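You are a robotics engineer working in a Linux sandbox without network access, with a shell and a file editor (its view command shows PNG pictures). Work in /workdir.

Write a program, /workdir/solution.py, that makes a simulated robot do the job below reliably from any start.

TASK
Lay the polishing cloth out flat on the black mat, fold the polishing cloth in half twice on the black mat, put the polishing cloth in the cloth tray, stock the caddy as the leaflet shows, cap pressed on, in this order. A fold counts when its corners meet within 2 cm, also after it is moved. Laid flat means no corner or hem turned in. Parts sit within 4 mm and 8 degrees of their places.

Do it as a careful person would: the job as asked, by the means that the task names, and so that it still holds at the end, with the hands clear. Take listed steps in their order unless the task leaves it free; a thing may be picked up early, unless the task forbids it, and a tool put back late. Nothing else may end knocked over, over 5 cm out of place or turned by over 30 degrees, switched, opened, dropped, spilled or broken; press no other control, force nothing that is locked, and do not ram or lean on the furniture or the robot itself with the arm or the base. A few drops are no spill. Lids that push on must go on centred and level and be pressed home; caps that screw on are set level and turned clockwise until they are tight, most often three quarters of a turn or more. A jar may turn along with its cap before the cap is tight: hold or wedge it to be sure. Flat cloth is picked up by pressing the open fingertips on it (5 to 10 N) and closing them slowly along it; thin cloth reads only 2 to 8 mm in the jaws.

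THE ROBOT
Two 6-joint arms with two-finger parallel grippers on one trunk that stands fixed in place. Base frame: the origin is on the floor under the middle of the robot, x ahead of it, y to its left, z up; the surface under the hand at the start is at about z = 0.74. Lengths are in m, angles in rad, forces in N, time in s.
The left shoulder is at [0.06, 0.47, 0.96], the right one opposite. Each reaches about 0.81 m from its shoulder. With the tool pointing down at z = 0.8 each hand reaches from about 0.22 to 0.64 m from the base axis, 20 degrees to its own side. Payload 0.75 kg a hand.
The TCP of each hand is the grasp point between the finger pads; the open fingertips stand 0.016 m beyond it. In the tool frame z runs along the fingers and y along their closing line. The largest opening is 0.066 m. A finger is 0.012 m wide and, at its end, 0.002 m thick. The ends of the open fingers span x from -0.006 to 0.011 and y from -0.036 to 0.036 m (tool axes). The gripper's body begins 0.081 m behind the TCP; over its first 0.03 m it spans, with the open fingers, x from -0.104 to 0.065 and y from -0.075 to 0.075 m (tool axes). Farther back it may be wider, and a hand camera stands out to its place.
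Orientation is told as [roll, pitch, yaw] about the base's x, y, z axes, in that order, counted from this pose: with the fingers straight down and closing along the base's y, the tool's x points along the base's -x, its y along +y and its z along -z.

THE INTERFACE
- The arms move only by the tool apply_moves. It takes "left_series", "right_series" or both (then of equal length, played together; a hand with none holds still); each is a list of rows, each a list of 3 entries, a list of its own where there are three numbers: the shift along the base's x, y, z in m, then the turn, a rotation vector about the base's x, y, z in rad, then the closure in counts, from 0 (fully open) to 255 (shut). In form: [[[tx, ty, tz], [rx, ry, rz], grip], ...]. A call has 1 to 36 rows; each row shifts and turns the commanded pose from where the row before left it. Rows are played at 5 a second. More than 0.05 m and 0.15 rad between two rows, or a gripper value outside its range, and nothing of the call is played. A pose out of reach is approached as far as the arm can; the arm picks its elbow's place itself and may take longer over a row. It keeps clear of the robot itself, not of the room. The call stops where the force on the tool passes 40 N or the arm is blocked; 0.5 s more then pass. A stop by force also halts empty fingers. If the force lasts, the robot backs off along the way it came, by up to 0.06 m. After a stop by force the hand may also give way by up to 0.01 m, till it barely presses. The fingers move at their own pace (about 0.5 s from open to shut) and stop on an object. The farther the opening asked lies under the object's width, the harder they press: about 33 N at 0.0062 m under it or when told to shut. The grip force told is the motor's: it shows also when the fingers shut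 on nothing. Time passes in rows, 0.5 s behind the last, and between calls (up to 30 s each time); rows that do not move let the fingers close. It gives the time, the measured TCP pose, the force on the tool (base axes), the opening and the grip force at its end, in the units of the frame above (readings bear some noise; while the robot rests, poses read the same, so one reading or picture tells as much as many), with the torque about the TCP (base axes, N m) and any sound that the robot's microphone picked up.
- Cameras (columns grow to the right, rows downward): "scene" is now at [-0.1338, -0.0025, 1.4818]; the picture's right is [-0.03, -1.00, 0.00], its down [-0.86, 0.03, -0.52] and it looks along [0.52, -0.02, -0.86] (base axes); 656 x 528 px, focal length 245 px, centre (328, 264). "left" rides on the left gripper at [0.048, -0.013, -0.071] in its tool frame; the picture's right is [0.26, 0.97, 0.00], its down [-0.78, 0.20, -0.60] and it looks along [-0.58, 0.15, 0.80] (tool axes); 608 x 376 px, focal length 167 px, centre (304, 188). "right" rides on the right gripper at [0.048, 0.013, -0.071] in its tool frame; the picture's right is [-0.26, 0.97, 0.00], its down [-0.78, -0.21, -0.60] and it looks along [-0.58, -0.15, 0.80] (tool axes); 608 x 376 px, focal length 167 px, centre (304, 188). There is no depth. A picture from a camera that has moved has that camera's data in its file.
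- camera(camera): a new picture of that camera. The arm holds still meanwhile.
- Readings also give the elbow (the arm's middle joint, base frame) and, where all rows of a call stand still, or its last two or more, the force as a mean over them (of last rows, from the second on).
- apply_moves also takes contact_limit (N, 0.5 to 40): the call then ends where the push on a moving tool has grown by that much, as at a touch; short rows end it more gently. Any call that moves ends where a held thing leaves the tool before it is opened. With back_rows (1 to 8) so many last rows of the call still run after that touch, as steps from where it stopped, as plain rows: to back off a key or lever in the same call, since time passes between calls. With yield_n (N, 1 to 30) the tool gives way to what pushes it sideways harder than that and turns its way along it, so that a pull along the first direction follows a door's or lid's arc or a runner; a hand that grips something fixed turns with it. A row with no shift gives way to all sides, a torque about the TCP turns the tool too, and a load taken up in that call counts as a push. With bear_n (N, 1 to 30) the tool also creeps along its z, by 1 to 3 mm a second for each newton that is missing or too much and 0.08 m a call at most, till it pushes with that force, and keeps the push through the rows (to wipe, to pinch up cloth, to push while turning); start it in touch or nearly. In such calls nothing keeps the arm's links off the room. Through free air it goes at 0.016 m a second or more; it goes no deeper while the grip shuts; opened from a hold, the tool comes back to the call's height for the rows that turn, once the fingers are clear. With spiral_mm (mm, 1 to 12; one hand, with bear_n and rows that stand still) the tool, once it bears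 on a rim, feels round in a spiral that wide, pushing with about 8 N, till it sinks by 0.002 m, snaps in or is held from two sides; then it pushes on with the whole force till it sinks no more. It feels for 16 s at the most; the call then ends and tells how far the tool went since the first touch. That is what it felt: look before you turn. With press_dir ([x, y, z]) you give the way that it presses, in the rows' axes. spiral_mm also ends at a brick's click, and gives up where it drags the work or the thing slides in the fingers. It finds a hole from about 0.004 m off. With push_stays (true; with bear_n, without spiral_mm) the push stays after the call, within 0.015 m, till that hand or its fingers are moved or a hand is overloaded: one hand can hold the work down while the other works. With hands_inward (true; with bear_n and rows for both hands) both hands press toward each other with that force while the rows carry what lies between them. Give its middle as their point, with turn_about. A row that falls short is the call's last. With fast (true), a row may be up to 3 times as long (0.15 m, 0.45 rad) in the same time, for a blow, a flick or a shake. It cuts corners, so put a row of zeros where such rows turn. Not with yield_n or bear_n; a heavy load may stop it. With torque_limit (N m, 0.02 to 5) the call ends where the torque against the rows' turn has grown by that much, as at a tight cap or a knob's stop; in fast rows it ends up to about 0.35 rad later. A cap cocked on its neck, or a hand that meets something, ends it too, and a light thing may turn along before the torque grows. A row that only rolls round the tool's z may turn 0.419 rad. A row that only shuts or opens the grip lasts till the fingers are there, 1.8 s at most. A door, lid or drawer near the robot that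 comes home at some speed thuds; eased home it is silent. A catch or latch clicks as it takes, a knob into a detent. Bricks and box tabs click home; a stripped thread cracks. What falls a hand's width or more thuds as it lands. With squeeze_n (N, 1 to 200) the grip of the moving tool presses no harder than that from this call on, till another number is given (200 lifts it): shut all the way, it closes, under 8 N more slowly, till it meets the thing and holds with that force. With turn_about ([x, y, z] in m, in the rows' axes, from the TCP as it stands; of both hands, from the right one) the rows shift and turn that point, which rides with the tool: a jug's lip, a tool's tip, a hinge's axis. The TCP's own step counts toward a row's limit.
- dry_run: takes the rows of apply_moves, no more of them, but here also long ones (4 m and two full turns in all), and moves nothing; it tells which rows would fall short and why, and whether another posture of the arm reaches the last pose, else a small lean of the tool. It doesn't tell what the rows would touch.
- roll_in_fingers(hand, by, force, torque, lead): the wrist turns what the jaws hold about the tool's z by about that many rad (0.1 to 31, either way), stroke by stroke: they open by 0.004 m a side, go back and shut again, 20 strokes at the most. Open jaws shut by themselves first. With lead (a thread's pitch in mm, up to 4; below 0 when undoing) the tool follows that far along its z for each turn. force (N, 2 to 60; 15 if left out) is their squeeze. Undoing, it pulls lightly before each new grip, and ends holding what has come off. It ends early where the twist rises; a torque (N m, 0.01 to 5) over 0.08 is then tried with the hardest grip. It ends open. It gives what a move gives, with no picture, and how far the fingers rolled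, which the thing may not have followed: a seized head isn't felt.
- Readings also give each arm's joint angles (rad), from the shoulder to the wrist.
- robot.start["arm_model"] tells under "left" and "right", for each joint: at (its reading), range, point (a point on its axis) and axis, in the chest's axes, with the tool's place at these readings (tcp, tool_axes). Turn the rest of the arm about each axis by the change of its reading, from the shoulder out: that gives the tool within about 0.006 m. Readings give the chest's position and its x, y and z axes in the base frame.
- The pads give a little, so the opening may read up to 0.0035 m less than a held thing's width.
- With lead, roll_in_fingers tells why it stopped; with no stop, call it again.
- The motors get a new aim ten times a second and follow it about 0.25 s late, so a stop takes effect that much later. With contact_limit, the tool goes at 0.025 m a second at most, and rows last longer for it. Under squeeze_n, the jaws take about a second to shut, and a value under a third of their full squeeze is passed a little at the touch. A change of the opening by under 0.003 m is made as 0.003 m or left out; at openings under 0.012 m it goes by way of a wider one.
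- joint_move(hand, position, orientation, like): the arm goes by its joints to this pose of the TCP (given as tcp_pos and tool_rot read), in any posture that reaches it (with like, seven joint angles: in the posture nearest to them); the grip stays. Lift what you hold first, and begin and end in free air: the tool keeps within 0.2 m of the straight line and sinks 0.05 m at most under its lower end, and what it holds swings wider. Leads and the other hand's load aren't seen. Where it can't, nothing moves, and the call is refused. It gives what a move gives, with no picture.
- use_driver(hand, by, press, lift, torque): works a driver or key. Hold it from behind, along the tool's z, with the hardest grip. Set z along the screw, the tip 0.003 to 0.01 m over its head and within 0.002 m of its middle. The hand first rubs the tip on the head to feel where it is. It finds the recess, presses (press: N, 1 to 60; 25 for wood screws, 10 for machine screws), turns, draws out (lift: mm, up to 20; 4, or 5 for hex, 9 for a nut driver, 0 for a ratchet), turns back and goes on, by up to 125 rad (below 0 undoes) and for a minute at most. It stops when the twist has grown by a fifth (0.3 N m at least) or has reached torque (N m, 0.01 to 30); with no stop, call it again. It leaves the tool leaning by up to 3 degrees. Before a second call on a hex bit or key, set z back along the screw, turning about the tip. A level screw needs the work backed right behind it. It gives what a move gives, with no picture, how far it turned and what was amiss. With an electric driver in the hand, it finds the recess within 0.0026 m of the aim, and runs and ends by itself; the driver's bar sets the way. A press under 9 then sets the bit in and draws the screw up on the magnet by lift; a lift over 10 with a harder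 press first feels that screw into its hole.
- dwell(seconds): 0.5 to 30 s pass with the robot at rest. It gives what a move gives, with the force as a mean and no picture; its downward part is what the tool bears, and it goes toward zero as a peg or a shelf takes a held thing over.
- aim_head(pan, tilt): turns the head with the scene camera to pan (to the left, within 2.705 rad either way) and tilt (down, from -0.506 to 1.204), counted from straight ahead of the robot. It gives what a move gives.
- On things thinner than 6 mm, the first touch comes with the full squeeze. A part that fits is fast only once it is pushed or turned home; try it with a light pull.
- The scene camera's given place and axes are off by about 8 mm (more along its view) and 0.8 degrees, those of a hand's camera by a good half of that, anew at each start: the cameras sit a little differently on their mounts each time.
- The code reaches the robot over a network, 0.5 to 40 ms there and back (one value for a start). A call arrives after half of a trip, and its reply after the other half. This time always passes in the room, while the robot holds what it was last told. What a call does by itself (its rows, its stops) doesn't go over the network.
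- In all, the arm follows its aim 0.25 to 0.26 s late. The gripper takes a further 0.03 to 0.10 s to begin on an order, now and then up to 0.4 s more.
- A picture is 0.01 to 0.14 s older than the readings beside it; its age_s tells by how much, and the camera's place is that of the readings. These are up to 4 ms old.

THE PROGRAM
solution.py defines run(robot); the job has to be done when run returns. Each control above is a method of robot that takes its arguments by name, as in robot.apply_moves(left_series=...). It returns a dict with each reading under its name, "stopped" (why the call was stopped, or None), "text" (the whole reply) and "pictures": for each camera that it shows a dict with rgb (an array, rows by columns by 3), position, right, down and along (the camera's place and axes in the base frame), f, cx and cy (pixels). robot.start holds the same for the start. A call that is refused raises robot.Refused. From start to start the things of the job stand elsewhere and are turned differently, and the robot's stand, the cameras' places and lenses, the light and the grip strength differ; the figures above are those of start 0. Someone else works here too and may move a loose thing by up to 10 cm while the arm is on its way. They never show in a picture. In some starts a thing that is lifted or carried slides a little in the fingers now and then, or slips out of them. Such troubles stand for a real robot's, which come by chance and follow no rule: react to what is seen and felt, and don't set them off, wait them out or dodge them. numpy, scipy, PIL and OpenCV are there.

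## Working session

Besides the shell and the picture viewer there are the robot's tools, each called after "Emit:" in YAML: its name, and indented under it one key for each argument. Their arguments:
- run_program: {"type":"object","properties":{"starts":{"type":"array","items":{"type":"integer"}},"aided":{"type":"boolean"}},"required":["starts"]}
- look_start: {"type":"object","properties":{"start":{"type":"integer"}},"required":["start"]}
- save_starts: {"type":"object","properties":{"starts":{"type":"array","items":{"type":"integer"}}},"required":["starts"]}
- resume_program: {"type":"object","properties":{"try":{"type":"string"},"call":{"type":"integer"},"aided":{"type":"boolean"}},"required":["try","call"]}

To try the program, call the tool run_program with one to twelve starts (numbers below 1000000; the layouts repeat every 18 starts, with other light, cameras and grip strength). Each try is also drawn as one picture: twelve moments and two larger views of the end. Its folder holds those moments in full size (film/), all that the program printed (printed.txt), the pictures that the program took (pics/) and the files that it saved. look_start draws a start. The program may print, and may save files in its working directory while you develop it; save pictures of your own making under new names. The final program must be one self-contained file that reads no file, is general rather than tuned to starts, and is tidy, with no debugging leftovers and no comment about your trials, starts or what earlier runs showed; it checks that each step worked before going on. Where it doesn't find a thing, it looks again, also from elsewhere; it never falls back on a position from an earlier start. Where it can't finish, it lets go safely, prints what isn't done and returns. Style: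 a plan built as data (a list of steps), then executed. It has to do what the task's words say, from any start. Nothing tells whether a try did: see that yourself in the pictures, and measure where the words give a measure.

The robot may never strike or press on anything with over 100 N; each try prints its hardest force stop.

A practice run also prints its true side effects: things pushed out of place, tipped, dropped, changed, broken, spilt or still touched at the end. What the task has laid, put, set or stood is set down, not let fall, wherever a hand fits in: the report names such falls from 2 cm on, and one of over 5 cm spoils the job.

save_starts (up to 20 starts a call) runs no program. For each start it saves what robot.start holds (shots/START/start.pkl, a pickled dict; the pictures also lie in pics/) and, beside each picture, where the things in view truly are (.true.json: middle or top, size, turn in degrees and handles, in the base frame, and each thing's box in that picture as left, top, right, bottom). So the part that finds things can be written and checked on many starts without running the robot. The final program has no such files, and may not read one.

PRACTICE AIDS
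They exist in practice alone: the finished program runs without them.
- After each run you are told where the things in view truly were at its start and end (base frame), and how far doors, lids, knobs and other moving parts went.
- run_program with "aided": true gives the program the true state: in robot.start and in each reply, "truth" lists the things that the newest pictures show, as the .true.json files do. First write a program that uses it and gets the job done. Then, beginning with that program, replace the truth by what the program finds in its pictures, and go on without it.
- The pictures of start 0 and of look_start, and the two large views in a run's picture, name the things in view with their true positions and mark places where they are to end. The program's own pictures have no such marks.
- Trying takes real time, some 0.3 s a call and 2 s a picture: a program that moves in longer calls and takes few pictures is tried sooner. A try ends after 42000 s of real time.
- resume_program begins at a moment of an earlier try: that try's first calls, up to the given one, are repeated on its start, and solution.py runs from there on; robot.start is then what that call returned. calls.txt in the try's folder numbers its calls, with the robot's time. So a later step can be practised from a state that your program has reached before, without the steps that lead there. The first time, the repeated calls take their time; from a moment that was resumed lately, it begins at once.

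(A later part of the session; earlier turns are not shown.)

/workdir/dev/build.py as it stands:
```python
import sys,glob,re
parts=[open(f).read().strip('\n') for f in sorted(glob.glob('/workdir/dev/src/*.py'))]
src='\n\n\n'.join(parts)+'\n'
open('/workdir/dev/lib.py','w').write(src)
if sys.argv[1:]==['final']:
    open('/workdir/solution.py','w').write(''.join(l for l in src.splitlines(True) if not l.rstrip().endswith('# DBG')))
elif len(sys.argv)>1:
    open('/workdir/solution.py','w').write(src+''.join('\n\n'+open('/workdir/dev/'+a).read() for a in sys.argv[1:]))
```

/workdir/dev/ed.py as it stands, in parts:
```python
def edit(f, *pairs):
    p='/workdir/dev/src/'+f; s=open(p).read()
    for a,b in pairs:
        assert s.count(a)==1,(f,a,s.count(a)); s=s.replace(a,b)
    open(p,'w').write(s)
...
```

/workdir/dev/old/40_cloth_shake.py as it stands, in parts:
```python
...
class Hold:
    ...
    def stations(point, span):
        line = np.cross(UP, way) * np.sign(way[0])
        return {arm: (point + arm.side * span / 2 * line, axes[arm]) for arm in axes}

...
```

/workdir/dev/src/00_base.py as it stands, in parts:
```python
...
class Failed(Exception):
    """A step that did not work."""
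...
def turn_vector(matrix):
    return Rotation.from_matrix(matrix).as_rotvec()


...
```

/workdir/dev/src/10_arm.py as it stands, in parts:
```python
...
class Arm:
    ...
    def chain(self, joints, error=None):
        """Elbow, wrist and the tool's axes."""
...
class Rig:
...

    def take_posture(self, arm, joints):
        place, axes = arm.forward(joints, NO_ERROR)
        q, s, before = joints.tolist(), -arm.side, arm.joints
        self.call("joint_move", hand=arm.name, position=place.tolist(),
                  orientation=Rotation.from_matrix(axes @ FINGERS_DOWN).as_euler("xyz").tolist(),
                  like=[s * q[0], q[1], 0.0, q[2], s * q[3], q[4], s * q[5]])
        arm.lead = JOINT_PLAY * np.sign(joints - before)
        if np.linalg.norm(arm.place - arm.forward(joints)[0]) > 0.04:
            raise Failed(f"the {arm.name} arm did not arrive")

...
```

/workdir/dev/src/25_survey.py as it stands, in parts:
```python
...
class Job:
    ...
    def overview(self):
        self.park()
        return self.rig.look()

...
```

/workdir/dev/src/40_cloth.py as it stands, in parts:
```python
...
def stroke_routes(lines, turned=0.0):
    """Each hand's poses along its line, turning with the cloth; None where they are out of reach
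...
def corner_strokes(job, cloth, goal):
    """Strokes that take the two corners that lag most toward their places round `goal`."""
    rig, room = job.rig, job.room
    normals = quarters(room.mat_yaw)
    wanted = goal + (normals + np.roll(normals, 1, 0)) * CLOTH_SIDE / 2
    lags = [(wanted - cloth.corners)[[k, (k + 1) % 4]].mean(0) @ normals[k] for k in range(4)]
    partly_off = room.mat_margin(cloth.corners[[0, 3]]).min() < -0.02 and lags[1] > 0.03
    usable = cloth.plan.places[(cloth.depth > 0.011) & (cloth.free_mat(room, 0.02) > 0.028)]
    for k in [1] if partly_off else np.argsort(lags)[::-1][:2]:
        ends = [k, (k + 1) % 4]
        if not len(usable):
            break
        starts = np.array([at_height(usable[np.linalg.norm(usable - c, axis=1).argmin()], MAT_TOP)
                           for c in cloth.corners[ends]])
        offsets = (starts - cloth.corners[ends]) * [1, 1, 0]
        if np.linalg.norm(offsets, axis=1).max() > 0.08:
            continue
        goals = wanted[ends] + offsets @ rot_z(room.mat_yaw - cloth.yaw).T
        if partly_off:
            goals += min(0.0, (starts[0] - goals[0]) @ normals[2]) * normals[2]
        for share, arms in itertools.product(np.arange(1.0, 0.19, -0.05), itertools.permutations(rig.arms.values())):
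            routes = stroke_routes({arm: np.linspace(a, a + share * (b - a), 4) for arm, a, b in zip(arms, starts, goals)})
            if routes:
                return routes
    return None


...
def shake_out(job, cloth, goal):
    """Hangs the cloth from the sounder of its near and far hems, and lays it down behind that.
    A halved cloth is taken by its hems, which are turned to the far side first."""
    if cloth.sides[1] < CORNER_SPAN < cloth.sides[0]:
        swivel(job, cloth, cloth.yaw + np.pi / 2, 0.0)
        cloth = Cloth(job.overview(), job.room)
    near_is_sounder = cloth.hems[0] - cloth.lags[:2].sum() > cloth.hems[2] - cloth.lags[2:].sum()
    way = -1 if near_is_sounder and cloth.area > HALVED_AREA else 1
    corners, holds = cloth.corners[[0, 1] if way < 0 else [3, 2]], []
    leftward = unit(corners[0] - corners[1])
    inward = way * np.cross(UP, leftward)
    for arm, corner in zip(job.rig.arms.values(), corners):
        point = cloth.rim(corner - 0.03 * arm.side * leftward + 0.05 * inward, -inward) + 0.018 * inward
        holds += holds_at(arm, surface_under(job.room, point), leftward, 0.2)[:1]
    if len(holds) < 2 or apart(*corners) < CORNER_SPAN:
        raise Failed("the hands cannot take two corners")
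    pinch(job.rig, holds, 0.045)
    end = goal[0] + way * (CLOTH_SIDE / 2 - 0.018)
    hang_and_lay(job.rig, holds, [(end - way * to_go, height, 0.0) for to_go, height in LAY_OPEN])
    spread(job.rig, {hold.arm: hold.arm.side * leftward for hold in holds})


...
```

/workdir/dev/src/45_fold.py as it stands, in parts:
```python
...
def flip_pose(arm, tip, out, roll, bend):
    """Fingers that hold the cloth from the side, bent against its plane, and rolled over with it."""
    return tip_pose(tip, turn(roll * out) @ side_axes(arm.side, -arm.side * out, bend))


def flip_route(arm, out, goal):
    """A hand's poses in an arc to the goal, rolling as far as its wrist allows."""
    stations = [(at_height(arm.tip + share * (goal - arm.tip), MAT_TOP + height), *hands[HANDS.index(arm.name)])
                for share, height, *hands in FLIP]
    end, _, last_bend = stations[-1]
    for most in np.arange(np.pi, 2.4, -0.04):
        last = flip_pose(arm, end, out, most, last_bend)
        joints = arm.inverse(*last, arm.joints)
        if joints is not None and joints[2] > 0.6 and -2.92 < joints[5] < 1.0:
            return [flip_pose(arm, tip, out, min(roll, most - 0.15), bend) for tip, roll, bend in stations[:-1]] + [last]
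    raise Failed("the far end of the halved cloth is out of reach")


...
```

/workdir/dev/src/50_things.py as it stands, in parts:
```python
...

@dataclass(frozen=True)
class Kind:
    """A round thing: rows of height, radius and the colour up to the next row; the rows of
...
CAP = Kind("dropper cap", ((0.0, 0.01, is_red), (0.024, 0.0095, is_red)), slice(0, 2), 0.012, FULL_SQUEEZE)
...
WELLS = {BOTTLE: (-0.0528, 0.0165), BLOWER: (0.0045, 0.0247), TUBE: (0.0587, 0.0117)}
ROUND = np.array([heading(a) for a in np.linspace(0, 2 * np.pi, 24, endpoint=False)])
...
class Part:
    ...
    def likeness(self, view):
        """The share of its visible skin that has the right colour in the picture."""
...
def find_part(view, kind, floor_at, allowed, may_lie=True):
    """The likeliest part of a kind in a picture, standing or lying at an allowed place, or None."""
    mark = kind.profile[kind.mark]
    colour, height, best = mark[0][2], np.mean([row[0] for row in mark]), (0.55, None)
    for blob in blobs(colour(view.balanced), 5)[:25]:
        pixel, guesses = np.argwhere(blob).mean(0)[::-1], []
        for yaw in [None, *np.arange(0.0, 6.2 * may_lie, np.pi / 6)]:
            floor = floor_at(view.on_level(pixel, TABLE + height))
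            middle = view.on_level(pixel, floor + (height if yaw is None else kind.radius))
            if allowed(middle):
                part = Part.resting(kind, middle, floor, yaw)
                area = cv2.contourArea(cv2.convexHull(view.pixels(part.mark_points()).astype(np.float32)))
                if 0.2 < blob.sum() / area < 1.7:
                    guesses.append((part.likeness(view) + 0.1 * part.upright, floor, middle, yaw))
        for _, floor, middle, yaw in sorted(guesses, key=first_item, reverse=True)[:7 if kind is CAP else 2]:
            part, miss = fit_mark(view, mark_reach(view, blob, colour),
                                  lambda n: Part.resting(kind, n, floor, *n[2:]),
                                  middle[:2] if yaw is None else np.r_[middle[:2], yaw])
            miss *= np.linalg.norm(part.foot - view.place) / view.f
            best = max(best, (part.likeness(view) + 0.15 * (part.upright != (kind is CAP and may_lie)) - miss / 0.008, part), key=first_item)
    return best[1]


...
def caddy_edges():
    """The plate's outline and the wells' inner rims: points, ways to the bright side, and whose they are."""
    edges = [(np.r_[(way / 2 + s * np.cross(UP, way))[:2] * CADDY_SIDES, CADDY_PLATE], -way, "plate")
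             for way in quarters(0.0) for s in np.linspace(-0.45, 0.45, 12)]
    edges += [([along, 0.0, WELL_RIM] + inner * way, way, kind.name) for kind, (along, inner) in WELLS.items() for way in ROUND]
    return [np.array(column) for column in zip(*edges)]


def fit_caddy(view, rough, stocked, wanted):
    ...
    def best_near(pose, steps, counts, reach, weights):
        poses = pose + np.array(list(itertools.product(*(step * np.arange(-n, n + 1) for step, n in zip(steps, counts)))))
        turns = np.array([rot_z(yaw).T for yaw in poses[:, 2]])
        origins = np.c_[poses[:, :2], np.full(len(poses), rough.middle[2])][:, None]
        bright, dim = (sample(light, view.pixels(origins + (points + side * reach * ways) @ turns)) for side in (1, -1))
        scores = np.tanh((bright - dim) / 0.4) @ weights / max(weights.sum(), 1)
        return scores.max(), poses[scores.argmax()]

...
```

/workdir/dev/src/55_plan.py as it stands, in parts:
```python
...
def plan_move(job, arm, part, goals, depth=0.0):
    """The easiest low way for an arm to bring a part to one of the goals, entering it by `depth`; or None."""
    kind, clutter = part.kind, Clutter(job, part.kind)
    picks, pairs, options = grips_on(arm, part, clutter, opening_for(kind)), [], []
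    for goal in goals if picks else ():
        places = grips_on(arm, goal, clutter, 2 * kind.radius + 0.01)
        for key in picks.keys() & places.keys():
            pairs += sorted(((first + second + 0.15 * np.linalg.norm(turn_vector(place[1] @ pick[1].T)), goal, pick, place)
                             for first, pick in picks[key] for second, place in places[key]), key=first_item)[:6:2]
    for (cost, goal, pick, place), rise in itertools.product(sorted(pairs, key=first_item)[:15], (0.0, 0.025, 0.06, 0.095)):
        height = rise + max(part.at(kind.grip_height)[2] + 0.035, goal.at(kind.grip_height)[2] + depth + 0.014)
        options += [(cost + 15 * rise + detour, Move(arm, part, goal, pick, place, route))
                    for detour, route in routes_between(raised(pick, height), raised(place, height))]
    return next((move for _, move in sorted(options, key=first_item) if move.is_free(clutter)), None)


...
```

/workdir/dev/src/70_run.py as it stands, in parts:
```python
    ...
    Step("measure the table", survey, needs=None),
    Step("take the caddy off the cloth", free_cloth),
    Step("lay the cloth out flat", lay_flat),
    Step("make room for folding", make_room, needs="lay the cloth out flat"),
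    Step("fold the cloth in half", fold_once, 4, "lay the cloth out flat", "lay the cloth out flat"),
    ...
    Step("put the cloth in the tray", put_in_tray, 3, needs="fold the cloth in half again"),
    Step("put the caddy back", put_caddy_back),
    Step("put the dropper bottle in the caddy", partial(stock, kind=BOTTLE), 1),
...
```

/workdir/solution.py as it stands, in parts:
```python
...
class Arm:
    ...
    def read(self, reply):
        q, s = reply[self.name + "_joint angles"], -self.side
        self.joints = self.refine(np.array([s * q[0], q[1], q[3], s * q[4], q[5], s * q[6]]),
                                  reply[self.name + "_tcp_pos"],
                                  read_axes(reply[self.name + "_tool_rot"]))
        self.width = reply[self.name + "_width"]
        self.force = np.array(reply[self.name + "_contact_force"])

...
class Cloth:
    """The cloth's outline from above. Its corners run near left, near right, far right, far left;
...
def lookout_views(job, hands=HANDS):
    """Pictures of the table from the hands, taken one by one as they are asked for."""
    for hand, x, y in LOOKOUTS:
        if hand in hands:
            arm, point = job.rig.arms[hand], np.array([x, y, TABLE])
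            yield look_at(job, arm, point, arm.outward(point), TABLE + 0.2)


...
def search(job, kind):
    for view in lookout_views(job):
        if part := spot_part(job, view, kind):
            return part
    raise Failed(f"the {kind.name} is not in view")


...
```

```bash
cd /workdir; cat dev/src/00_base.py dev/src/60_stock.py
```

```text
"""Fold the polishing cloth, put it in its tray and stock the cleaning caddy."""
import itertools
from dataclasses import dataclass
from functools import partial
from operator import itemgetter
from typing import Callable

import cv2
import numpy as np
from scipy import ndimage
from scipy.optimize import least_squares
from scipy.spatial.transform import Rotation

TABLE = 0.74
MAT_TOP = TABLE + 0.002
MAT_SIDE = 0.42
UP = np.array([0.0, 0.0, 1.0])
HANDS = ("left", "right")
first_item = itemgetter(0)


class Failed(Exception):
    """A step that did not work."""


# ---------------------------------------------------------------- geometry

def rot_z(a):
    c, s = np.cos(a), np.sin(a)
    return np.array([[c, -s, 0.0], [s, c, 0.0], [0.0, 0.0, 1.0]])


def rot_y(a):
    c, s = np.cos(a), np.sin(a)
    return np.array([[c, 0.0, s], [0.0, 1.0, 0.0], [-s, 0.0, c]])


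def turn(vector):
    return cv2.Rodrigues(np.asarray(vector, float))[0]


def turn_vector(matrix):
    return Rotation.from_matrix(matrix).as_rotvec()


def unit(v):
    v = np.asarray(v, float)
    return v / max(np.linalg.norm(v), 1e-12)


def wrap(a):
    return (a + np.pi) % (2 * np.pi) - np.pi


def bearing(v):
    return np.arctan2(v[1], v[0])


def heading(a):
    return np.array([np.cos(a), np.sin(a), 0.0])


def quarters(yaw):
    """The four ways of a square turned by `yaw`: back, right, ahead, left."""
    return np.array([heading(yaw + k * np.pi / 2) for k in (2, 3, 0, 1)])


def at_height(p, z):
    return np.array([p[0], p[1], z])


def apart(a, b):
    """Level distance of two places."""
    return float(np.hypot(a[0] - b[0], a[1] - b[1]))


FINGERS_DOWN = np.diag([-1.0, 1.0, -1.0])


def tool_axes(yaw, lean=0.0):
    """Fingers closing level, across the way `yaw`, and leaning that way by `lean`."""
    return rot_z(yaw) @ rot_y(-lean) @ FINGERS_DOWN


# ---------------------------------------------------------------- stocking the caddy

# Where the hands look for a thing that the head does not see.
LOOKOUTS = (("right", 0.58, -0.42), ("right", 0.42, -0.52), ("right", 0.42, -0.12), ("left", 0.48, 0.08),
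            ("left", 0.52, 0.33), ("right", 0.72, -0.42))
CAP_FORCES = 12.0, 21.0, 30.0


def floor_at(job, point):
    tray, yaw = job.tray
    if np.abs((point - tray) @ rot_z(yaw))[:2].max() < TRAY_SIDE / 2 - 0.005:
        return TRAY_FLOOR
    return MAT_TOP if job.room.mat_margin(point) > 0 else TABLE


def spot_part(job, view, kind, near=None):
    """A loose part in a picture: anywhere on the table, or else near a place."""
    room = job.room

    def allowed(point):
        if near is not None:
            return apart(point, near) < 0.03
        return (room.near < point[0] < room.far and room.right < point[1] < room.left
                and box_gaps(point[None], *job.leaflet)[0] > 0
                and all(apart(point, job.caddy.seat(done).foot) > 0.03 for done in job.stocked))

    return find_part(view, kind, lambda point: floor_at(job, point), allowed)


def look_at(job, arm, point, yaw, height=CLEAR_HEIGHT):
    """A picture of a point, taken between the open fingers with their tips at this height."""
    arm.grip = 0
    for lean in np.arange(0.0, 0.9, 0.1):
        axes = turn(lean * np.cross(heading(arm.outward(point)), UP)) @ tool_axes(yaw)
        ray = axes @ [-0.25, 0.0, 1.0]
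        camera = point + ray * (height + (axes @ (arm.mount[0] - FINGERTIP))[2] - point[2]) / ray[2]
        pose = camera - axes @ arm.mount[0], axes
        if arm.strain(pose) < 1.2:
            return job.look_from(arm, pose)
    raise Failed(f"a place is out of the {arm.name} arm's reach")


def take_stock(job):
    """Finds the tray, the leaflet, the loose parts and roughly the caddy in the head's picture."""
    view = job.overview()
    job.find_tray(view)
    job.leaflet = find_leaflet(view, job.room)
    loose = {kind: spot_part(job, view, kind) for kind in KINDS if kind not in job.stocked}
    job.parts = {kind: part for kind, part in loose.items() if part}
    return rough_caddy(view, job.room)


def lookout_views(job, hands=HANDS):
    """Pictures of the table from the hands, taken one by one as they are asked for."""
    for hand, x, y in LOOKOUTS:
        if hand in hands:
            arm, point = job.rig.arms[hand], np.array([x, y, TABLE])
            yield look_at(job, arm, point, arm.outward(point), TABLE + 0.2)


def measure_caddy(job, rough, kind):
    """Measures the caddy with the left hand's camera, a part's well best, and gives the picture."""
    arm = job.rig.left
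    elsewhere = (rough_caddy(view, job.room) for view in lookout_views(job, ["left"]))
    for guess in filter(None, itertools.chain([rough, job.caddy], elsewhere)):
        outward = arm.outward(guess.middle)
        for spin in (0.0, 0.6, -0.6):
            yaw = outward + wrap(2 * (guess.yaw + np.pi / 2 - outward)) / 2 + spin
            view = look_at(job, arm, guess.middle + WELL_RIM * UP, yaw)
            caddy, score = fit_caddy(view, guess, job.stocked, BOTTLE if kind is CAP else kind)
            probe_caddy(job, view, caddy, score)  # DBG
            if score > 0.45:
                job.caddy = caddy
                job.parts.update({done: caddy.seat(done) for done in job.stocked})
                return view
    raise Failed("the caddy is not in view")


def is_seated(job, kind):
    view = measure_caddy(job, take_stock(job), kind)
    seat = job.caddy.seat(kind)
    seen = find_part(view, kind, lambda _: seat.foot[2], lambda point: apart(point, seat.foot) < 0.02, False)
    probe_seat(job, view, seat, seen)  # DBG
    return seen is not None and apart(seen.foot, seat.foot) < 0.0045


def search(job, kind):
    for view in lookout_views(job):
        if part := spot_part(job, view, kind):
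            return part
    raise Failed(f"the {kind.name} is not in view")


def reversed_part(part):
    return Part(part.kind, part.at(part.kind.height), -part.axis)


def find_open_end(job, cap):
    """Looks at a lying cap from both ends, and gives it with its foot at the open one."""
    arm, evidence = job.rig.left, 0.0
    for way in (-1, 1):
        yaw = arm.outward(cap.foot)
        axes = tool_axes(yaw + 0.75 * wrap(bearing(-way * cap.axis) - yaw))
        middle = cap.at(CAP.height / 2)
        view = job.look_from(arm, arm.within_reach(at_height(middle + 0.05 * way * cap.axis, TABLE + 0.045), axes))
        seen = spot_part(job, view, CAP, middle)
        if seen is None or seen.upright:
            raise Failed("the cap is not where it was")
        cap = seen if seen.axis @ cap.axis > 0 else reversed_part(seen)
        evidence += hollowness(view, cap)
        probe_cap(job, view, cap, evidence)  # DBG
    if abs(evidence) < 0.12:
        raise Failed("the cap's open end is not in view")
    return cap if evidence > 0 else reversed_part(cap)


def pick(job, move):
    """Looks at the part from just above, grips it, and gives its place in the tool's frame;
    None where it needs a new plan."""
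    rig, arm, part = job.rig, move.arm, move.part
    kind, grip = part.kind, part.at(part.kind.grip_height)
    top = part.at(kind.height)[2] if part.upright else grip[2] + kind.radius
    arm.grip = closure(opening_for(kind))
    view = job.look_from(arm, raised(move.pick, min(top, grip[2] + 0.04) + 0.03))
    seen = spot_part(job, view, kind, grip)
    probe_seen(job, view, kind, seen)  # DBG
    if seen is None:
        raise Failed(f"the {kind.name} is not where it was")
    job.parts[kind] = seen = reversed_part(seen) if kind is CAP and seen.axis @ part.axis < -0.5 else seen
    if apart(seen.at(kind.grip_height), grip) > 0.008 or seen.axis @ part.axis < np.cos(0.2):
        return None
    axes = turn(np.cross(part.axis, seen.axis)) @ move.pick[1]
    pose = seen.at(kind.grip_height) - axes @ GRIP_POINT, axes
    if rig.follow({arm: [(pose[0] + 0.015 * UP, axes), pose]}, 0.012):
        raise Failed("a hand struck something")
    rig.settle({arm: pose}, 0.001, 3)
    rig.stand({arm: [255] * 8}, squeeze_n=kind.squeeze)
    place, axes = arm.pose
    axis = seen.axis @ axes
    by_ends = abs(axis[1]) > 0.7
    if not 0.7 < arm.width / (kind.height if by_ends else 2 * kind.radius) < 1.15:
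        let_go(rig, arm)
        raise Failed(f"the {kind.name} is not in the fingers")
    axis = unit(axis * ([0, 1, 0] if by_ends else [1, 0, 1]))
    return Part(kind, (seen.at(kind.grip_height) - place) @ axes * [1, 0, 1] - kind.grip_height * axis, axis)


def pose_for(held, goal, axes):
    """The tool's pose near `axes` that puts the held part at the goal."""
    if goal.upright:
        axes = turn(np.cross(axes @ held.axis, UP)) @ axes
    height = 0.0 if goal.upright else held.kind.grip_height
    return goal.at(height) - axes @ held.at(height), axes


class Slipped(Failed):
    """A part has left the fingers."""


def haul(rig, arm, poses, pace):
    """Moves a gripped part through the poses."""
    width = arm.width
    stopped = rig.follow({arm: poses}, pace)
    if arm.width < 0.6 * width or "left the tool" in (stopped or ""):
        raise Slipped("a part slipped out of the fingers")
    if stopped:
        raise Failed("a hand struck something")


def let_go(rig, arm):
    rig.stand({arm: [closure(min(OPENING, arm.width + 0.012))] * 3})
    rig.follow({arm: [(arm.place + 0.03 * UP, arm.pose[1])]}, 0.015)


def set_down(job, arm, held, pose):
    haul(job.rig, arm, [(pose[0] + 0.008 * UP, pose[1])], 0.015)
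    haul(job.rig, arm, [(pose[0] - 0.001 * UP, pose[1])], 0.004)
    probe_held(job, arm, held, 'down')  # DBG


def hover(rig, arm, pose, height):
    above = pose[0] + height * UP, pose[1]
    haul(rig, arm, [above], 0.012)
    rig.settle({arm: above}, 0.0005, 4)


def insert(job, arm, held, pose):
    """Lowers a part into its well, feeling round for it where the rim is in the way."""
    rig, depth = job.rig, entry_depth(held.kind)
    hover(rig, arm, pose, depth + 0.004)
    probe_held(job, arm, held, 'above', True)  # DBG
    haul(rig, arm, [(pose[0] + (depth - 0.009) * UP, pose[1])], 0.004)
    if (arm.place - pose[0])[2] > depth - 0.003:
        note('SPIRAL', mm(arm.place - pose[0] - depth * UP))  # DBG
        rig.stand({arm: [arm.grip] * 10}, bear_n=4, spiral_mm=5, press_dir=[0, 0, -1])
    haul(rig, arm, [(at_height(arm.place, pose[0][2] - 0.001), pose[1])], 0.006)
    probe_held(job, arm, held, 'in', True)  # DBG
    if (arm.place - pose[0])[2] > depth / 2:
        raise Failed(f"the {held.kind.name} does not go into its well")


def press_home(rig, arm, offset, snaps):
    """Presses harder and harder; tells whether more than so many snaps have been heard."""
    for force in CAP_FORCES:
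        rig.press([arm], force, offset)
        if rig.snaps > snaps:
            break
    rig.ease([arm])
    return rig.snaps > snaps


def put_cap_on(job, arm, held, pose):
    rig, snaps = job.rig, job.rig.snaps
    hover(rig, arm, pose, entry_depth(CAP) + 0.004)
    probe_held(job, arm, held, 'above', True)  # DBG
    haul(rig, arm, [(pose[0] - 0.002 * UP, pose[1])], 0.005)
    if (arm.place - pose[0])[2] > 0.011 and rig.snaps == snaps:
        raise Failed("the cap does not go over the nozzle")
    job.cap_pressed = press_home(rig, arm, GRIP_POINT, snaps)


def press_loose_cap(job):
    """Presses a cap that sits loose on the bottle with the shut fingertips."""
    arm, top = job.rig.left, job.caddy.seat(CAP).at(CAP.height)
    arm.grip = 255
    pose = arm.within_reach(top + 0.006 * UP, tool_axes(arm.outward(top)))
    job.approach(arm, pose)
    job.rig.settle({arm: pose})
    press_home(job.rig, arm, FINGERTIP, job.rig.snaps)
    job.cap_pressed = True


def bring(job, move, finish):
    """Carries a part along its planned way, and back where it cannot be left at the end. Tells whether it moved."""
    rig, arm = job.rig, move.arm
    held = pick(job, move)
    if held is None:
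        return False
    level = move.route[0][0][2]
    try:
        haul(rig, arm, [(at_height(arm.place, level), arm.pose[1])], 0.015)
        haul(rig, arm, move.route[1:], 0.025)
        finish(job, arm, held, pose_for(held, move.goal, move.place[1]))
    except Slipped:
        raise
    except Failed:
        rig.ease([arm])
        haul(rig, arm, [(at_height(arm.place, level), arm.pose[1])], 0.015)
        nearest = int(np.argmin([apart(place, arm.place) for place, _ in move.route]))
        haul(rig, arm, move.route[nearest::-1], 0.025)
        set_down(job, arm, held, pose_for(held, move.part, move.pick[1]))
        raise
    finally:
        let_go(rig, arm)
    job.parts[held.kind] = move.goal
    return True


def next_move(job, kind):
    """The way into the caddy where the left hand can take it, or else to the mat between the arms."""
    rig, part = job.rig, job.parts[kind]
    if kind is CAP and not part.upright and any(apart(part.foot, goal.foot) < 0.04 and abs(part.axis @ goal.axis) > 0.9
                                                for goal in relay_goals(job, kind, True)):
        job.parts[kind] = part = find_open_end(job, part)
        if move := plan_move(job, rig.left, part, [job.caddy.seat(kind)], entry_depth(kind)):
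            return move, put_cap_on
    if kind is not CAP and part.upright:
        if move := plan_move(job, rig.left, part, [job.caddy.seat(kind)], entry_depth(kind)):
            return move, insert
    arms = sorted(rig.arms.values(), key=lambda arm: apart(arm.shoulder, part.foot))
    for lying, arm in itertools.product((True,) if kind is CAP else (False, True), arms):
        if move := plan_move(job, arm, part, relay_goals(job, kind, lying)):
            return move, set_down
    raise Failed(f"no hand can take the {kind.name} where it is")


def stock(job, kind):
    """Puts one part in its place, and looks that it sits there."""
    for attempt in range(8):
        try:
            if is_seated(job, kind):
                if kind is not CAP or job.cap_pressed:
                    job.stocked.append(kind)
                    return
                press_loose_cap(job)
                continue
            if kind not in job.parts or attempt % 3 == 2:
                job.parts[kind] = search(job, kind)
            for _ in range(5):
                move, finish = next_move(job, kind)
                if bring(job, move, finish) and finish is not set_down:
                    break
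        except Failed as trouble:
            print(f"Looking again for the {kind.name}: {trouble}.")
    raise Failed(f"the {kind.name} is not in its place")


def right_blower(job):
    """The rubber bulb may cling to its well at a slant; lifted a little and let go, it stands up."""
    rig, arm = job.rig, job.rig.left
    for _ in range(4):
        view = measure_caddy(job, None, BLOWER)
        seat = job.caddy.seat(BLOWER)
        note('nozzle', mm(nozzle_offset(view, seat)))  # DBG
        if nozzle_offset(view, seat) < 0.004:
            return
        grips = sum(grips_on(arm, seat, Clutter(job, BLOWER), OPENING).values(), [])
        if not grips:
            break
        _, pose = min(grips, key=first_item)
        job.approach(arm, pose)
        rig.settle({arm: pose})
        rig.stand({arm: [255] * 8}, squeeze_n=BLOWER.squeeze)
        hover(rig, arm, pose, 0.002)
        let_go(rig, arm)
    raise Failed("the dust blower leans in its well")
```

```bash
cd /workdir; cat dev/src/20_calib.py dev/src/25_survey.py; cat > dev/lint.py <<'EOF'
import ast, re, builtins, collections
src = open('/workdir/solution.py').read(); tree = ast.parse(src)
lines = src.splitlines()
print('lines', len(lines), 'long:', [(i + 1, len(l)) for i, l in enumerate(lines) if len(l) > 120])
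print('blank runs', [src[:m.start()].count('\n') + 1 for m in re.finditer(r'\n{4,}', src)], 'trailing', [i + 1 for i, l in enumerate(lines) if l != l.rstrip()])
words = collections.Counter(re.findall(r'[A-Za-z_]\w*', src))
defined = set()
for n in ast.walk(tree):
    if isinstance(n, (ast.FunctionDef, ast.ClassDef)):
        defined.add(n.name)
        if words[n.name] < 2 and not n.name.startswith('__'): print('unused def', n.name)
loads = collections.Counter(n.id for n in ast.walk(tree) if isinstance(n, ast.Name) and isinstance(n.ctx, ast.Load))
attrs = collections.Counter(n.attr for n in ast.walk(tree) if isinstance(n, ast.Attribute) and isinstance(n.ctx, ast.Load))
glob = set(dir(builtins))
for n in tree.body:
    if isinstance(n, ast.Assign):
        for t in ast.walk(n):
            if isinstance(t, ast.Name) and isinstance(t.ctx, ast.Store):
                glob.add(t.id)
                if not loads[t.id]: print('unused global', t.id)
    elif isinstance(n, (ast.Import, ast.ImportFrom)):
        for a in n.names:
            glob.add(a.asname or a.name)
            if not loads[a.asname or a.name]: print('unused import', a.name)
    elif isinstance(n, (ast.FunctionDef, ast.ClassDef)):
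        glob.add(n.name)
        if not loads[n.name] and n.name != 'run': print('unused', n.name)
funcs = [n for n in tree.body if isinstance(n, ast.FunctionDef)] + [m for n in tree.body if isinstance(n, ast.ClassDef) for m in n.body if isinstance(m, ast.FunctionDef)]
for c in tree.body:
    if isinstance(c, ast.ClassDef):
        for m in c.body:
            if isinstance(m, ast.FunctionDef) and not attrs[m.name] and not m.name.startswith('__'): print('unused method', c.name, m.name)
for n in ast.walk(tree):
    if isinstance(n, ast.Attribute) and isinstance(n.ctx, ast.Store) and not attrs[n.attr]: print('unread attribute', n.attr)
for f in funcs:
    st = {n.id for n in ast.walk(f) if isinstance(n, ast.Name) and isinstance(n.ctx, ast.Store)} | {n.arg for n in ast.walk(f) if isinstance(n, ast.arg)} | {n.name for n in ast.walk(f) if isinstance(n, (ast.FunctionDef, ast.ExceptHandler)) and n is not f and n.name}
    ld = {n.id for n in ast.walk(f) if isinstance(n, ast.Name) and isinstance(n.ctx, ast.Load)}
    if st - ld - {'_', 'self', 'cls'}: print('unused locals', f.name, st - ld - {'_', 'self', 'cls'})
    if ld - st - glob: print('UNDEFINED', f.name, ld - st - glob)
EOF
python3 dev/build.py final; python3 dev/lint.py
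```

```text
# ---------------------------------------------------------------- cameras

TABLE_GREEN = np.array([66.0, 100.0, 64.0], np.float32)


class View:
    """A picture with the true place of its camera."""

    def __init__(self, rig, arm, picture):
        self.rig, self.arm = rig, arm
        self.rgb = np.asarray(picture["rgb"])
        self.balanced = balance(self.rgb)
        self.f, self.centre = picture["f"], np.array([picture["cx"], picture["cy"]]) - 0.5
        self.given = np.asarray(picture["position"], float), picture_axes(picture)
        if arm:
            axes = self.given[1] @ arm.mount[1].T
            self.joints = arm.refine(arm.joints, self.given[0] - axes @ arm.mount[0], axes)
            self.width = arm.width
        self.place, self.axes = self.pose()

    def pose(self, error=None):
        if self.arm:
            return self.arm.camera_pose(self.joints, error)
        e = self.rig.scene_error if error is None else error
        return self.given[0] + e[:3], turn(e[3:]) @ self.given[1]

    def pixels(self, points):
        c = (np.asarray(points) - self.place) @ self.axes
        return self.centre + self.f * c[..., :2] / np.maximum(c[..., 2:], 1e-3)

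    def rays(self, pixels):
        c = (np.asarray(pixels, float) - self.centre) / self.f
        return np.concatenate([c, np.ones_like(c[..., :1])], -1) @ self.axes.T

    def on_level(self, pixels, z):
        d = self.rays(pixels)
        return self.place + d * (z - self.place[2]) / np.minimum(d[..., 2:], -1e-3)

    def colours(self, points):
        pixels = self.pixels(points)
        return np.stack([sample(self.balanced[..., k], pixels) for k in range(3)], -1)

    def shows(self, pixels, margin=2):
        size = np.array(self.rgb.shape[1::-1])
        return ((pixels >= margin) & (pixels < size - 1 - margin)).all(-1)


def sample(image, pixels):
    return ndimage.map_coordinates(image, [pixels[..., 1], pixels[..., 0]], order=1, mode="nearest")


def edge_points(channel, strength, blur=1.0):
    """Places of steepest rise, finer than a pixel, with the way of the rise."""
    smooth = cv2.GaussianBlur(channel.astype(np.float32), (0, 0), blur)
    slope = np.dstack([cv2.Sobel(smooth, cv2.CV_32F, 1, 0), cv2.Sobel(smooth, cv2.CV_32F, 0, 1)]) / 8
    size = np.linalg.norm(slope, axis=2)
    v, u = np.nonzero(size[4:-4, 4:-4] > strength)
    v, u = v + 4, u + 4
    points, normals, peak = np.c_[u, v].astype(float), slope[v, u] / size[v, u, None], size[v, u]
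    before, after = sample(size, points - normals), sample(size, points + normals)
    points += normals * (0.5 * (before - after) / np.minimum(before - 2 * peak + after, -1e-6))[:, None]
    keep = (peak > before) & (peak >= after)
    return points[keep], normals[keep]


def colours_at(rgb, pixels):
    smooth = cv2.GaussianBlur(rgb.astype(np.float32), (0, 0), 0.8)
    return np.stack([sample(smooth[..., k], pixels) for k in range(3)], -1)


def is_green(c):
    return (c[..., 1] > 1.22 * c[..., 0]) & (c[..., 1] > 1.15 * c[..., 2])


def balance(rgb):
    """The picture freed of its colour cast and some grain, by the green of the table."""
    smooth = cv2.GaussianBlur(rgb.astype(np.float32), (0, 0), 0.45)
    green = smooth[is_green(smooth) & (smooth[..., 1] > 45)]
    return smooth * (TABLE_GREEN / np.median(green, 0) if len(green) > 2000 else 1.0)


def table_outline(view, hidden=None):
    """Where the green top ends: pixels, the way into the green, and whether it meets the mat."""
    rgb = view.rgb.astype(np.float32)
    points, normals = edge_points(rgb[..., 1] - rgb[..., 0], 3.0)
    inner, outer = colours_at(rgb, points + 3 * normals), colours_at(rgb, points - 3 * normals)
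    keep = is_green(inner) & (outer[:, 1] < 1.15 * outer[:, 0])
    if hidden is not None:
        keep &= sample(hidden.astype(np.float32), points) < 0.5
    dark = (outer.max(1) < 0.95 * inner[:, 1]) & (outer[:, 2] > 0.72 * outer[:, 0])
    return points[keep], normals[keep], dark[keep]


class Room:
    """The mat and the table's edges: x, y, yaw of the mat; near, far, right, left, yaw of the top."""

    def __init__(self, numbers):
        self.numbers = np.array(numbers, float)
        x, y, self.mat_yaw, self.near, self.far, self.right, self.left, yaw = self.numbers
        self.mat = np.array([x, y, MAT_TOP])
        square = np.array([[-1, -1, 0], [1, -1, 0], [1, 1, 0], [-1, 1, 0]]) * MAT_SIDE / 2
        self.mat_corners = self.mat + square @ rot_z(self.mat_yaw).T
        self.top_corners = np.array([[self.near, self.right, TABLE], [self.near, self.left, TABLE],
                                     [self.far, self.left, TABLE], [self.far, self.right, TABLE]]) @ rot_z(yaw).T

    def edges(self):
        rings = self.mat_corners, self.top_corners
        return np.concatenate(rings), np.concatenate([np.roll(r, -1, 0) for r in rings])

    def mat_margin(self, points):
        """How far inside the mat's edge the points lie."""
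        local = (np.asarray(points)[..., :2] - self.mat[:2]) @ rot_z(self.mat_yaw)[:2, :2]
        return MAT_SIDE / 2 - np.abs(local).max(-1)


def edge_planes(room, pose):
    """The room's edges as the camera sees them: both ends, and the plane through them."""
    a, b = ((ends - pose[0]) @ pose[1] for ends in room.edges())
    planes = np.cross(a, b)
    return a, b, planes / np.hypot(planes[:, 0], planes[:, 1])[:, None]


def match_edges(view, outline, room, pose, gate):
    """Pairs outline points with the room's edges: their rays, the edges' numbers, their weights."""
    points, normals, dark = outline
    rays = np.c_[points - view.centre, np.full(len(points), view.f)]
    a, b, planes = edge_planes(room, pose)
    fits = ((rays @ np.cross(planes, a).T > 0) & (rays @ np.cross(b, planes).T > 0)
            & (normals @ planes[:, :2].T > 0.95))
    fits[:, :4] &= dark[:, None]
    miss = np.where(fits, np.abs(rays @ planes.T), np.inf)
    keep = miss.min(1) < gate
    edge, miss = miss.argmin(1)[keep], miss.min(1)[keep]
    crowd = np.maximum(np.bincount(edge, minlength=8)[edge] / 40, 1)
    return rays[keep], edge, 1 / np.sqrt(crowd * (1 + (3 * miss / gate) ** 2))


def rough_room(view):
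    """First idea of the mat and the table from the head's picture."""
    points, normals, dark = table_outline(view)
    places = view.on_level(points, TABLE)
    ways = view.on_level(points + normals, TABLE) - places
    ways /= np.linalg.norm(ways, axis=1, keepdims=True)

    def line(axis, sign, chosen):
        values = places[chosen & (sign * ways[:, axis] > 0.8) & (np.abs(places).max(1) < 1.5), axis]
        if len(values) < 20:
            raise Failed("the table's edges are not in view")
        return values[np.argmax([(np.abs(values - v) < 0.012).sum() for v in values])]

    every = np.ones(len(points), bool)
    near, right, left = line(0, 1, places[:, 0] < 0.4), line(1, 1, ~dark), line(1, -1, places[:, 1] > 0.3)
    far = line(0, -1, every & (places[:, 0] > 0.8))
    rim = dark & (places[:, 0] > near + 0.012) & (places[:, 1] > right + 0.03) & (places[:, 1] < left - 0.03)
    best = None
    for yaw in np.radians(np.arange(-44, 46, 2)):
        local, local_ways = places[rim] @ rot_z(yaw), ways[rim] @ rot_z(yaw)
        middle, votes = np.zeros(3), 0
        for axis in (0, 1):
            along = np.abs(local_ways[:, axis]) > 0.9
            guesses = local[along, axis] - np.sign(local_ways[along, axis]) * MAT_SIDE / 2
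            if len(guesses):
                support = (np.abs(guesses[:, None] - guesses) < 0.005).sum(1)
                middle[axis], votes = guesses[support.argmax()], votes + support.max()
        if best is None or votes > best[0]:
            best = votes, rot_z(yaw) @ middle, yaw
    if best[0] < 80:
        raise Failed("the mat is not in view")
    return Room([best[1][0], best[1][1], best[2], near, far, right, left, 0.0])


def adjust(rig, room, views, outlines, gates):
    """Fits the cameras' and arms' errors and the room to the edges in all the pictures."""
    spans = {None: slice(8, 14), rig.left: slice(14, 31), rig.right: slice(31, 48)}
    state = np.r_[room.numbers, rig.scene_error, rig.left.error, rig.right.error]
    prior = np.r_[room.numbers, np.zeros(40)]
    spread = np.r_[[0.05] * 8, [0.008] * 3, [0.014] * 3, ARM_ERROR_SPREAD, ARM_ERROR_SPREAD]
    for gate in gates:
        normal, pull = np.diag(spread ** -2.0), (prior - state) / spread ** 2
        found = {}
        for view, outline in zip(views, outlines):
            span = spans[view.arm]
            rays, edge, weight = match_edges(view, outline, Room(state[:8]), view.pose(state[span]), gate)
            weight = weight * min(1.0, 4 / gate)

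            def miss(s):
                return weight * np.einsum("ij,ij->i", rays, edge_planes(Room(s[:8]), view.pose(s[span]))[2][edge])

            now, free = miss(state), np.r_[0:8, span]
            slope = np.stack([(miss(state + d) - now) / 1e-6 for d in 1e-6 * np.eye(48)[free]], 1)
            normal[np.ix_(free, free)] += slope.T @ slope
            pull[free] -= slope.T @ now
            found.setdefault(view.arm, []).append(len(edge) / max(len(outline[0]), 1))
        state = state + np.linalg.solve(normal, pull)
    rig.scene_error, rig.left.error, rig.right.error = (state[span] for span in spans.values())
    for view in views:
        view.place, view.axes = view.pose()
    return Room(state[:8]), {arm: float(np.mean(shares)) for arm, shares in found.items()}


def finger_shadow(views):
    """Pixels that are dark in all of a hand's pictures."""
    brightest = np.max([cv2.blur(view.rgb[..., 1], (3, 3)) for view in views], 0)
    return cv2.dilate((brightest < 0.45 * np.percentile(brightest, 75)).astype(np.uint8), np.ones((7, 7))) > 0


# ---------------------------------------------------------------- the job's state

CLEAR_HEIGHT = TABLE + 0.15
# For the left hand, mirrored for the right: x, y, z, yaw from outward, lean, spin.
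SURVEY_POSES = (
    (0.36, 0.16, 0.98, -0.1, -0.25, 0.0),
    (0.33, 0.15, 0.93, -0.2, 0.35, 1.0),
    (0.44, 0.13, 0.93, 0.5, 0.10, 2.1),
    (0.53, 0.17, 0.95, -0.7, 0.30, 0.6),
    (0.55, 0.30, 0.94, 0.1, 0.00, -0.9),
    (0.47, 0.20, 0.92, -0.1, 0.45, -2.1),
    (0.38, 0.33, 0.95, -0.8, 0.20, -0.3),
    (0.30, 0.22, 0.96, 0.6, 0.15, -0.7),
)


class Job:
    """The rig and what is known of the room and the things."""

    def __init__(self, robot):
        self.rig = Rig(robot)
        self.room = self.tray = self.caddy = self.caddy_home = self.leaflet = None
        self.parts, self.stocked = {}, []
        self.cap_pressed = False
        self.fold_heading = 0.0

    def rest_pose(self, arm):
        return np.array([0.2, arm.side * 0.44, 1.03]), tool_axes(-arm.side * 0.2)

    def off_wall(self, pose):
        """The pose, moved so far from the side wall that the hand can turn."""
        return np.maximum(pose[0], [-np.inf, self.room.right + 0.17, -np.inf]) if self.room else pose[0], pose[1]

    def lift(self, *arms):
        """Takes the fingertips straight up, above all that stands on the table, and away from the wall."""
        low = [arm for arm in arms if arm.tip[2] < CLEAR_HEIGHT - 0.018]
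        if not low:
            return
        try:
            high = {arm: arm.within_reach(at_height(arm.tip, CLEAR_HEIGHT), arm.pose[1]) for arm in low}
            self.rig.follow({arm: [pose, self.off_wall(pose)] for arm, pose in high.items()}, 0.035)
        except Failed:
            self.rig.nudge({arm: (CLEAR_HEIGHT - arm.tip[2]) * UP for arm in low}, rows=6)

    def approach(self, arm, pose):
        """Brings an empty hand over the table, and straight down to a pose."""
        above = arm.within_reach(at_height(pose[0], max(pose[0][2], CLEAR_HEIGHT + 0.01)), pose[1], np.zeros(3))
        self.park(*(other for other in self.rig.arms.values() if other is not arm))
        self.lift(arm)
        self.rig.swing({arm: self.off_wall(above)})
        if self.rig.follow({arm: [above, pose]}):
            raise Failed("a hand struck something")

    def look_from(self, arm, pose):
        self.approach(arm, pose)
        self.rig.call("dwell", seconds=0.5)
        return self.rig.look(arm)

    def park(self, *arms):
        """Takes the hands out of the head's view of the table."""
        arms = arms or self.rig.arms.values()
        away = [arm for arm in arms if np.linalg.norm(arm.place - self.rest_pose(arm)[0]) > 0.04]
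        if away:
            self.lift(*away)
            self.rig.swing({arm: self.rest_pose(arm) for arm in away})

    def overview(self):
        self.park()
        return self.rig.look()

    def find_tray(self, view):
        """Looks for the tray; where the cloth hides its outline, it is where it was last seen."""
        try:
            self.tray = find_tray(view, self.room)
        except Failed:
            if self.tray is None:
                raise
        return self.tray


def survey(job):
    """Calibrates cameras and arms on the edges of the mat and the table."""
    rig = job.rig
    rig.call("aim_head", pan=0.0, tilt=0.95)
    scene = job.overview()
    room = rough_room(scene)
    room, _ = adjust(rig, room, [scene], [table_outline(scene)], (10, 6, 4))
    taken = {arm: [] for arm in rig.arms.values()}
    for x, y, z, yaw, lean, spin in SURVEY_POSES:
        goals = {}
        for arm in taken:
            place = np.array([x, arm.side * y, z])
            axes = tool_axes(arm.outward(place) + arm.side * yaw, lean) @ rot_z(arm.side * spin)
            goals[arm] = place, axes
        rig.swing(goals)
        rig.call("dwell", seconds=0.5)
        for arm, views in taken.items():
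            views.append(rig.look(arm))
    views, outlines = [scene], [table_outline(scene)]
    for own in taken.values():
        hidden = finger_shadow(own)
        views += own
        outlines += [table_outline(view, hidden) for view in own]
    job.room, shares = adjust(rig, room, views, outlines, (30, 25, 20, 14, 10, 6, 4, 3, 2, 2, 1.5))
    if min(shares.values()) < 0.25:
        raise Failed("the pictures of the mat and the table do not agree")


lines 2448 long: [(1064, 123), (1424, 121), (1766, 141), (1791, 128), (1808, 122), (1831, 124), (1961, 123), (1963, 124)]
blank runs [] trailing []
unused locals set_down {'held'}
unused locals put_cap_on {'held'}
```

```bash
cd /workdir/dev; cat > /tmp/e.py <<'EOF'
from ed import *
edit('10_arm.py',
 ('''    def take_posture(self, arm, joints):
''', '''    def take_posture(self, arm, joints):
        if joints is None:
            raise Failed(f"a place is out of the {arm.name} arm's reach")
'''))
edit('25_survey.py',
 ('''    def find_tray(self, view):''', '''    def seek(self, find):
        """Looks for a thing with the head and, where the head does not see it, with the hands."""
        for view in itertools.chain([self.overview()], lookout_views(self)):
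            with suppress(Failed):
                return find(view, self.room)
        return find(self.overview(), self.room)

    def find_tray(self, view):'''),
 ('''            if self.tray is None:
                raise
''', '''            self.tray = self.tray or self.seek(find_tray)
'''))
edit('00_base.py', ('from dataclasses', 'from contextlib import suppress\nfrom dataclasses'))
edit('40_cloth.py',
 ('''        cloth = Cloth(job.overview(), job.room)
        goal =''', '''        cloth = job.seek(Cloth)
        goal ='''),
 ('''            routes = stroke_routes({arm: np.linspace(a, a + share * (b - a), 4) for arm, a, b in zip(arms, starts, goals)})
            if routes:
''', '''            lines = {arm: np.linspace(a, a + share * (b - a), 4) for arm, a, b in zip(arms, starts, goals)}
            if routes := stroke_routes(lines):
'''))
edit('45_fold.py',
 ('''            return [flip_pose(arm, tip, out, min(roll, most - 0.15), bend) for tip, roll, bend in stations[:-1]] + [last]
''', '''            arc = [flip_pose(arm, tip, out, min(roll, most - 0.15), bend) for tip, roll, bend in stations[:-1]]
            return arc + [last]
'''))
edit('50_things.py',
 ('''            best = max(best, (part.likeness(view) + 0.15 * (part.upright != (kind is CAP and may_lie)) - miss / 0.008, part), key=first_item)
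''', '''            as_usual = part.upright != (kind is CAP and may_lie)
            best = max(best, (part.likeness(view) + 0.15 * as_usual - miss / 0.008, part), key=first_item)
'''),
 ('''way, kind.name) for kind, (along, inner) in WELLS.items() for way in ROUND]''', '''way, kind.name)
              for kind, (along, inner) in WELLS.items() for way in ROUND]'''),
 ('''        poses = pose + np.array(list(itertools.product(*(step * np.arange(-n, n + 1) for step, n in zip(steps, counts)))))
''', '''        offsets = [step * np.arange(-n, n + 1) for step, n in zip(steps, counts)]
        poses = pose + np.array(list(itertools.product(*offsets)))
'''))
edit('55_plan.py',
 ('''            pairs += sorted(((first + second + 0.15 * np.linalg.norm(turn_vector(place[1] @ pick[1].T)), goal, pick, place)
                             for first, pick in picks[key] for second, place in places[key]), key=first_item)[:6:2]
    for (cost, goal, pick, place), rise in itertools.product(sorted(pairs, key=first_item)[:15], (0.0, 0.025, 0.06, 0.095)):
''', '''            alike = [(first + second + 0.15 * np.linalg.norm(turn_vector(place[1] @ pick[1].T)), goal, pick, place)
                     for first, pick in picks[key] for second, place in places[key]]
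            pairs += sorted(alike, key=first_item)[:6:2]
    pairs.sort(key=first_item)
    for (cost, goal, pick, place), rise in itertools.product(pairs[:15], (0.0, 0.025, 0.06, 0.095)):
'''))
edit('70_run.py',
 ('''        except Failed as trouble:
            print(f"Could not''', '''        except TROUBLES as trouble:
            print(f"Could not'''),
 ('''        except Failed as trouble:
            print(f"While''', '''        except TROUBLES as trouble:
            print(f"While'''),
 ('''@dataclass(frozen=True)
class Step''', '''# A picture unlike all that is expected may also leave the arithmetic without an answer.
TROUBLES = Failed, ValueError, IndexError


@dataclass(frozen=True)
class Step'''),
 ('free_cloth),', 'free_cloth, 3),'), ('make_room, needs', 'make_room, 3, needs'), ('put_caddy_back),', 'put_caddy_back, 3),'))
EOF
PYTHONPATH=. python3 /tmp/e.py; cd ..; python3 dev/build.py final; python3 dev/lint.py; grep -n "^ *#" solution.py | grep -v -- "-----" | cut -c1-170; cp solution.py dev/final_166.py
cat > dev/judge.py <<'EOF'
"""paste-free judge: python3 judge.py < reply"""
import sys, re, json, numpy as np
for l in sys.stdin:
    m = re.search(r'\[\[.*?\]\]', l)
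    if m:
        c = np.array(json.loads(m.group())); print(l.split()[0], 'W %.0f' % (1e3 * max(np.linalg.norm(a - b) for a in c for b in c)))
EOF
```

```text
lines 2467 long: [(1844, 124)]
blank runs [] trailing []
unused locals set_down {'held'}
unused locals put_cap_on {'held'}
101:# The hand as balls in the tool's frame: x, y, z, radius. A finger's y counts from its pad.
630:# For the left hand, mirrored for the right: x, y, z, yaw from outward, lean, spin.
891:# The near, right, far and left hem are at least so long where they have no ruck.
902:# Way to go and height of the fingertips while the cloth, hanging from a hem, is drawn down on the mat.
1216:# The least and the greatest sides of the cloth after so many clean folds.
1218:# Place along x, height and tilt of the fingertips while the hanging halves are drawn down on the mat.
1221:# The arch lies so far from the strip's end and from its hems, and is raised between two openings.
1232:# Share of the way and height of the fingertips while a fold is turned over, and each hand's roll and bend.
1237:# The corner that the left hand holds reaches along the strip and out from it: at least and at most so far
1238:# from the fingertips, and so much farther when it lies flat than when it stands up along the fingers.
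1242:# From the left hand's landing place: the right hand strokes so far inward, the left one so far along and out.
1246:# Depth and rise of the finger that goes in under the last fold.
1248:# Share of the way to the tray's rim, share of the turn, height and slope of the fingertips that tow the cloth.
1250:# Way past the tray's middle, height and slope.
1663:# Place along the caddy and inner radius.
2002:# Where the hands look for a thing that the head does not see.
2310:# Where the left hand comes down at the end of the second fold: the far left corner of that room.
2312:# High enough for a drooping end to clear the mat's edge.
2400:# A picture unlike all that is expected may also leave the arithmetic without an answer.
```

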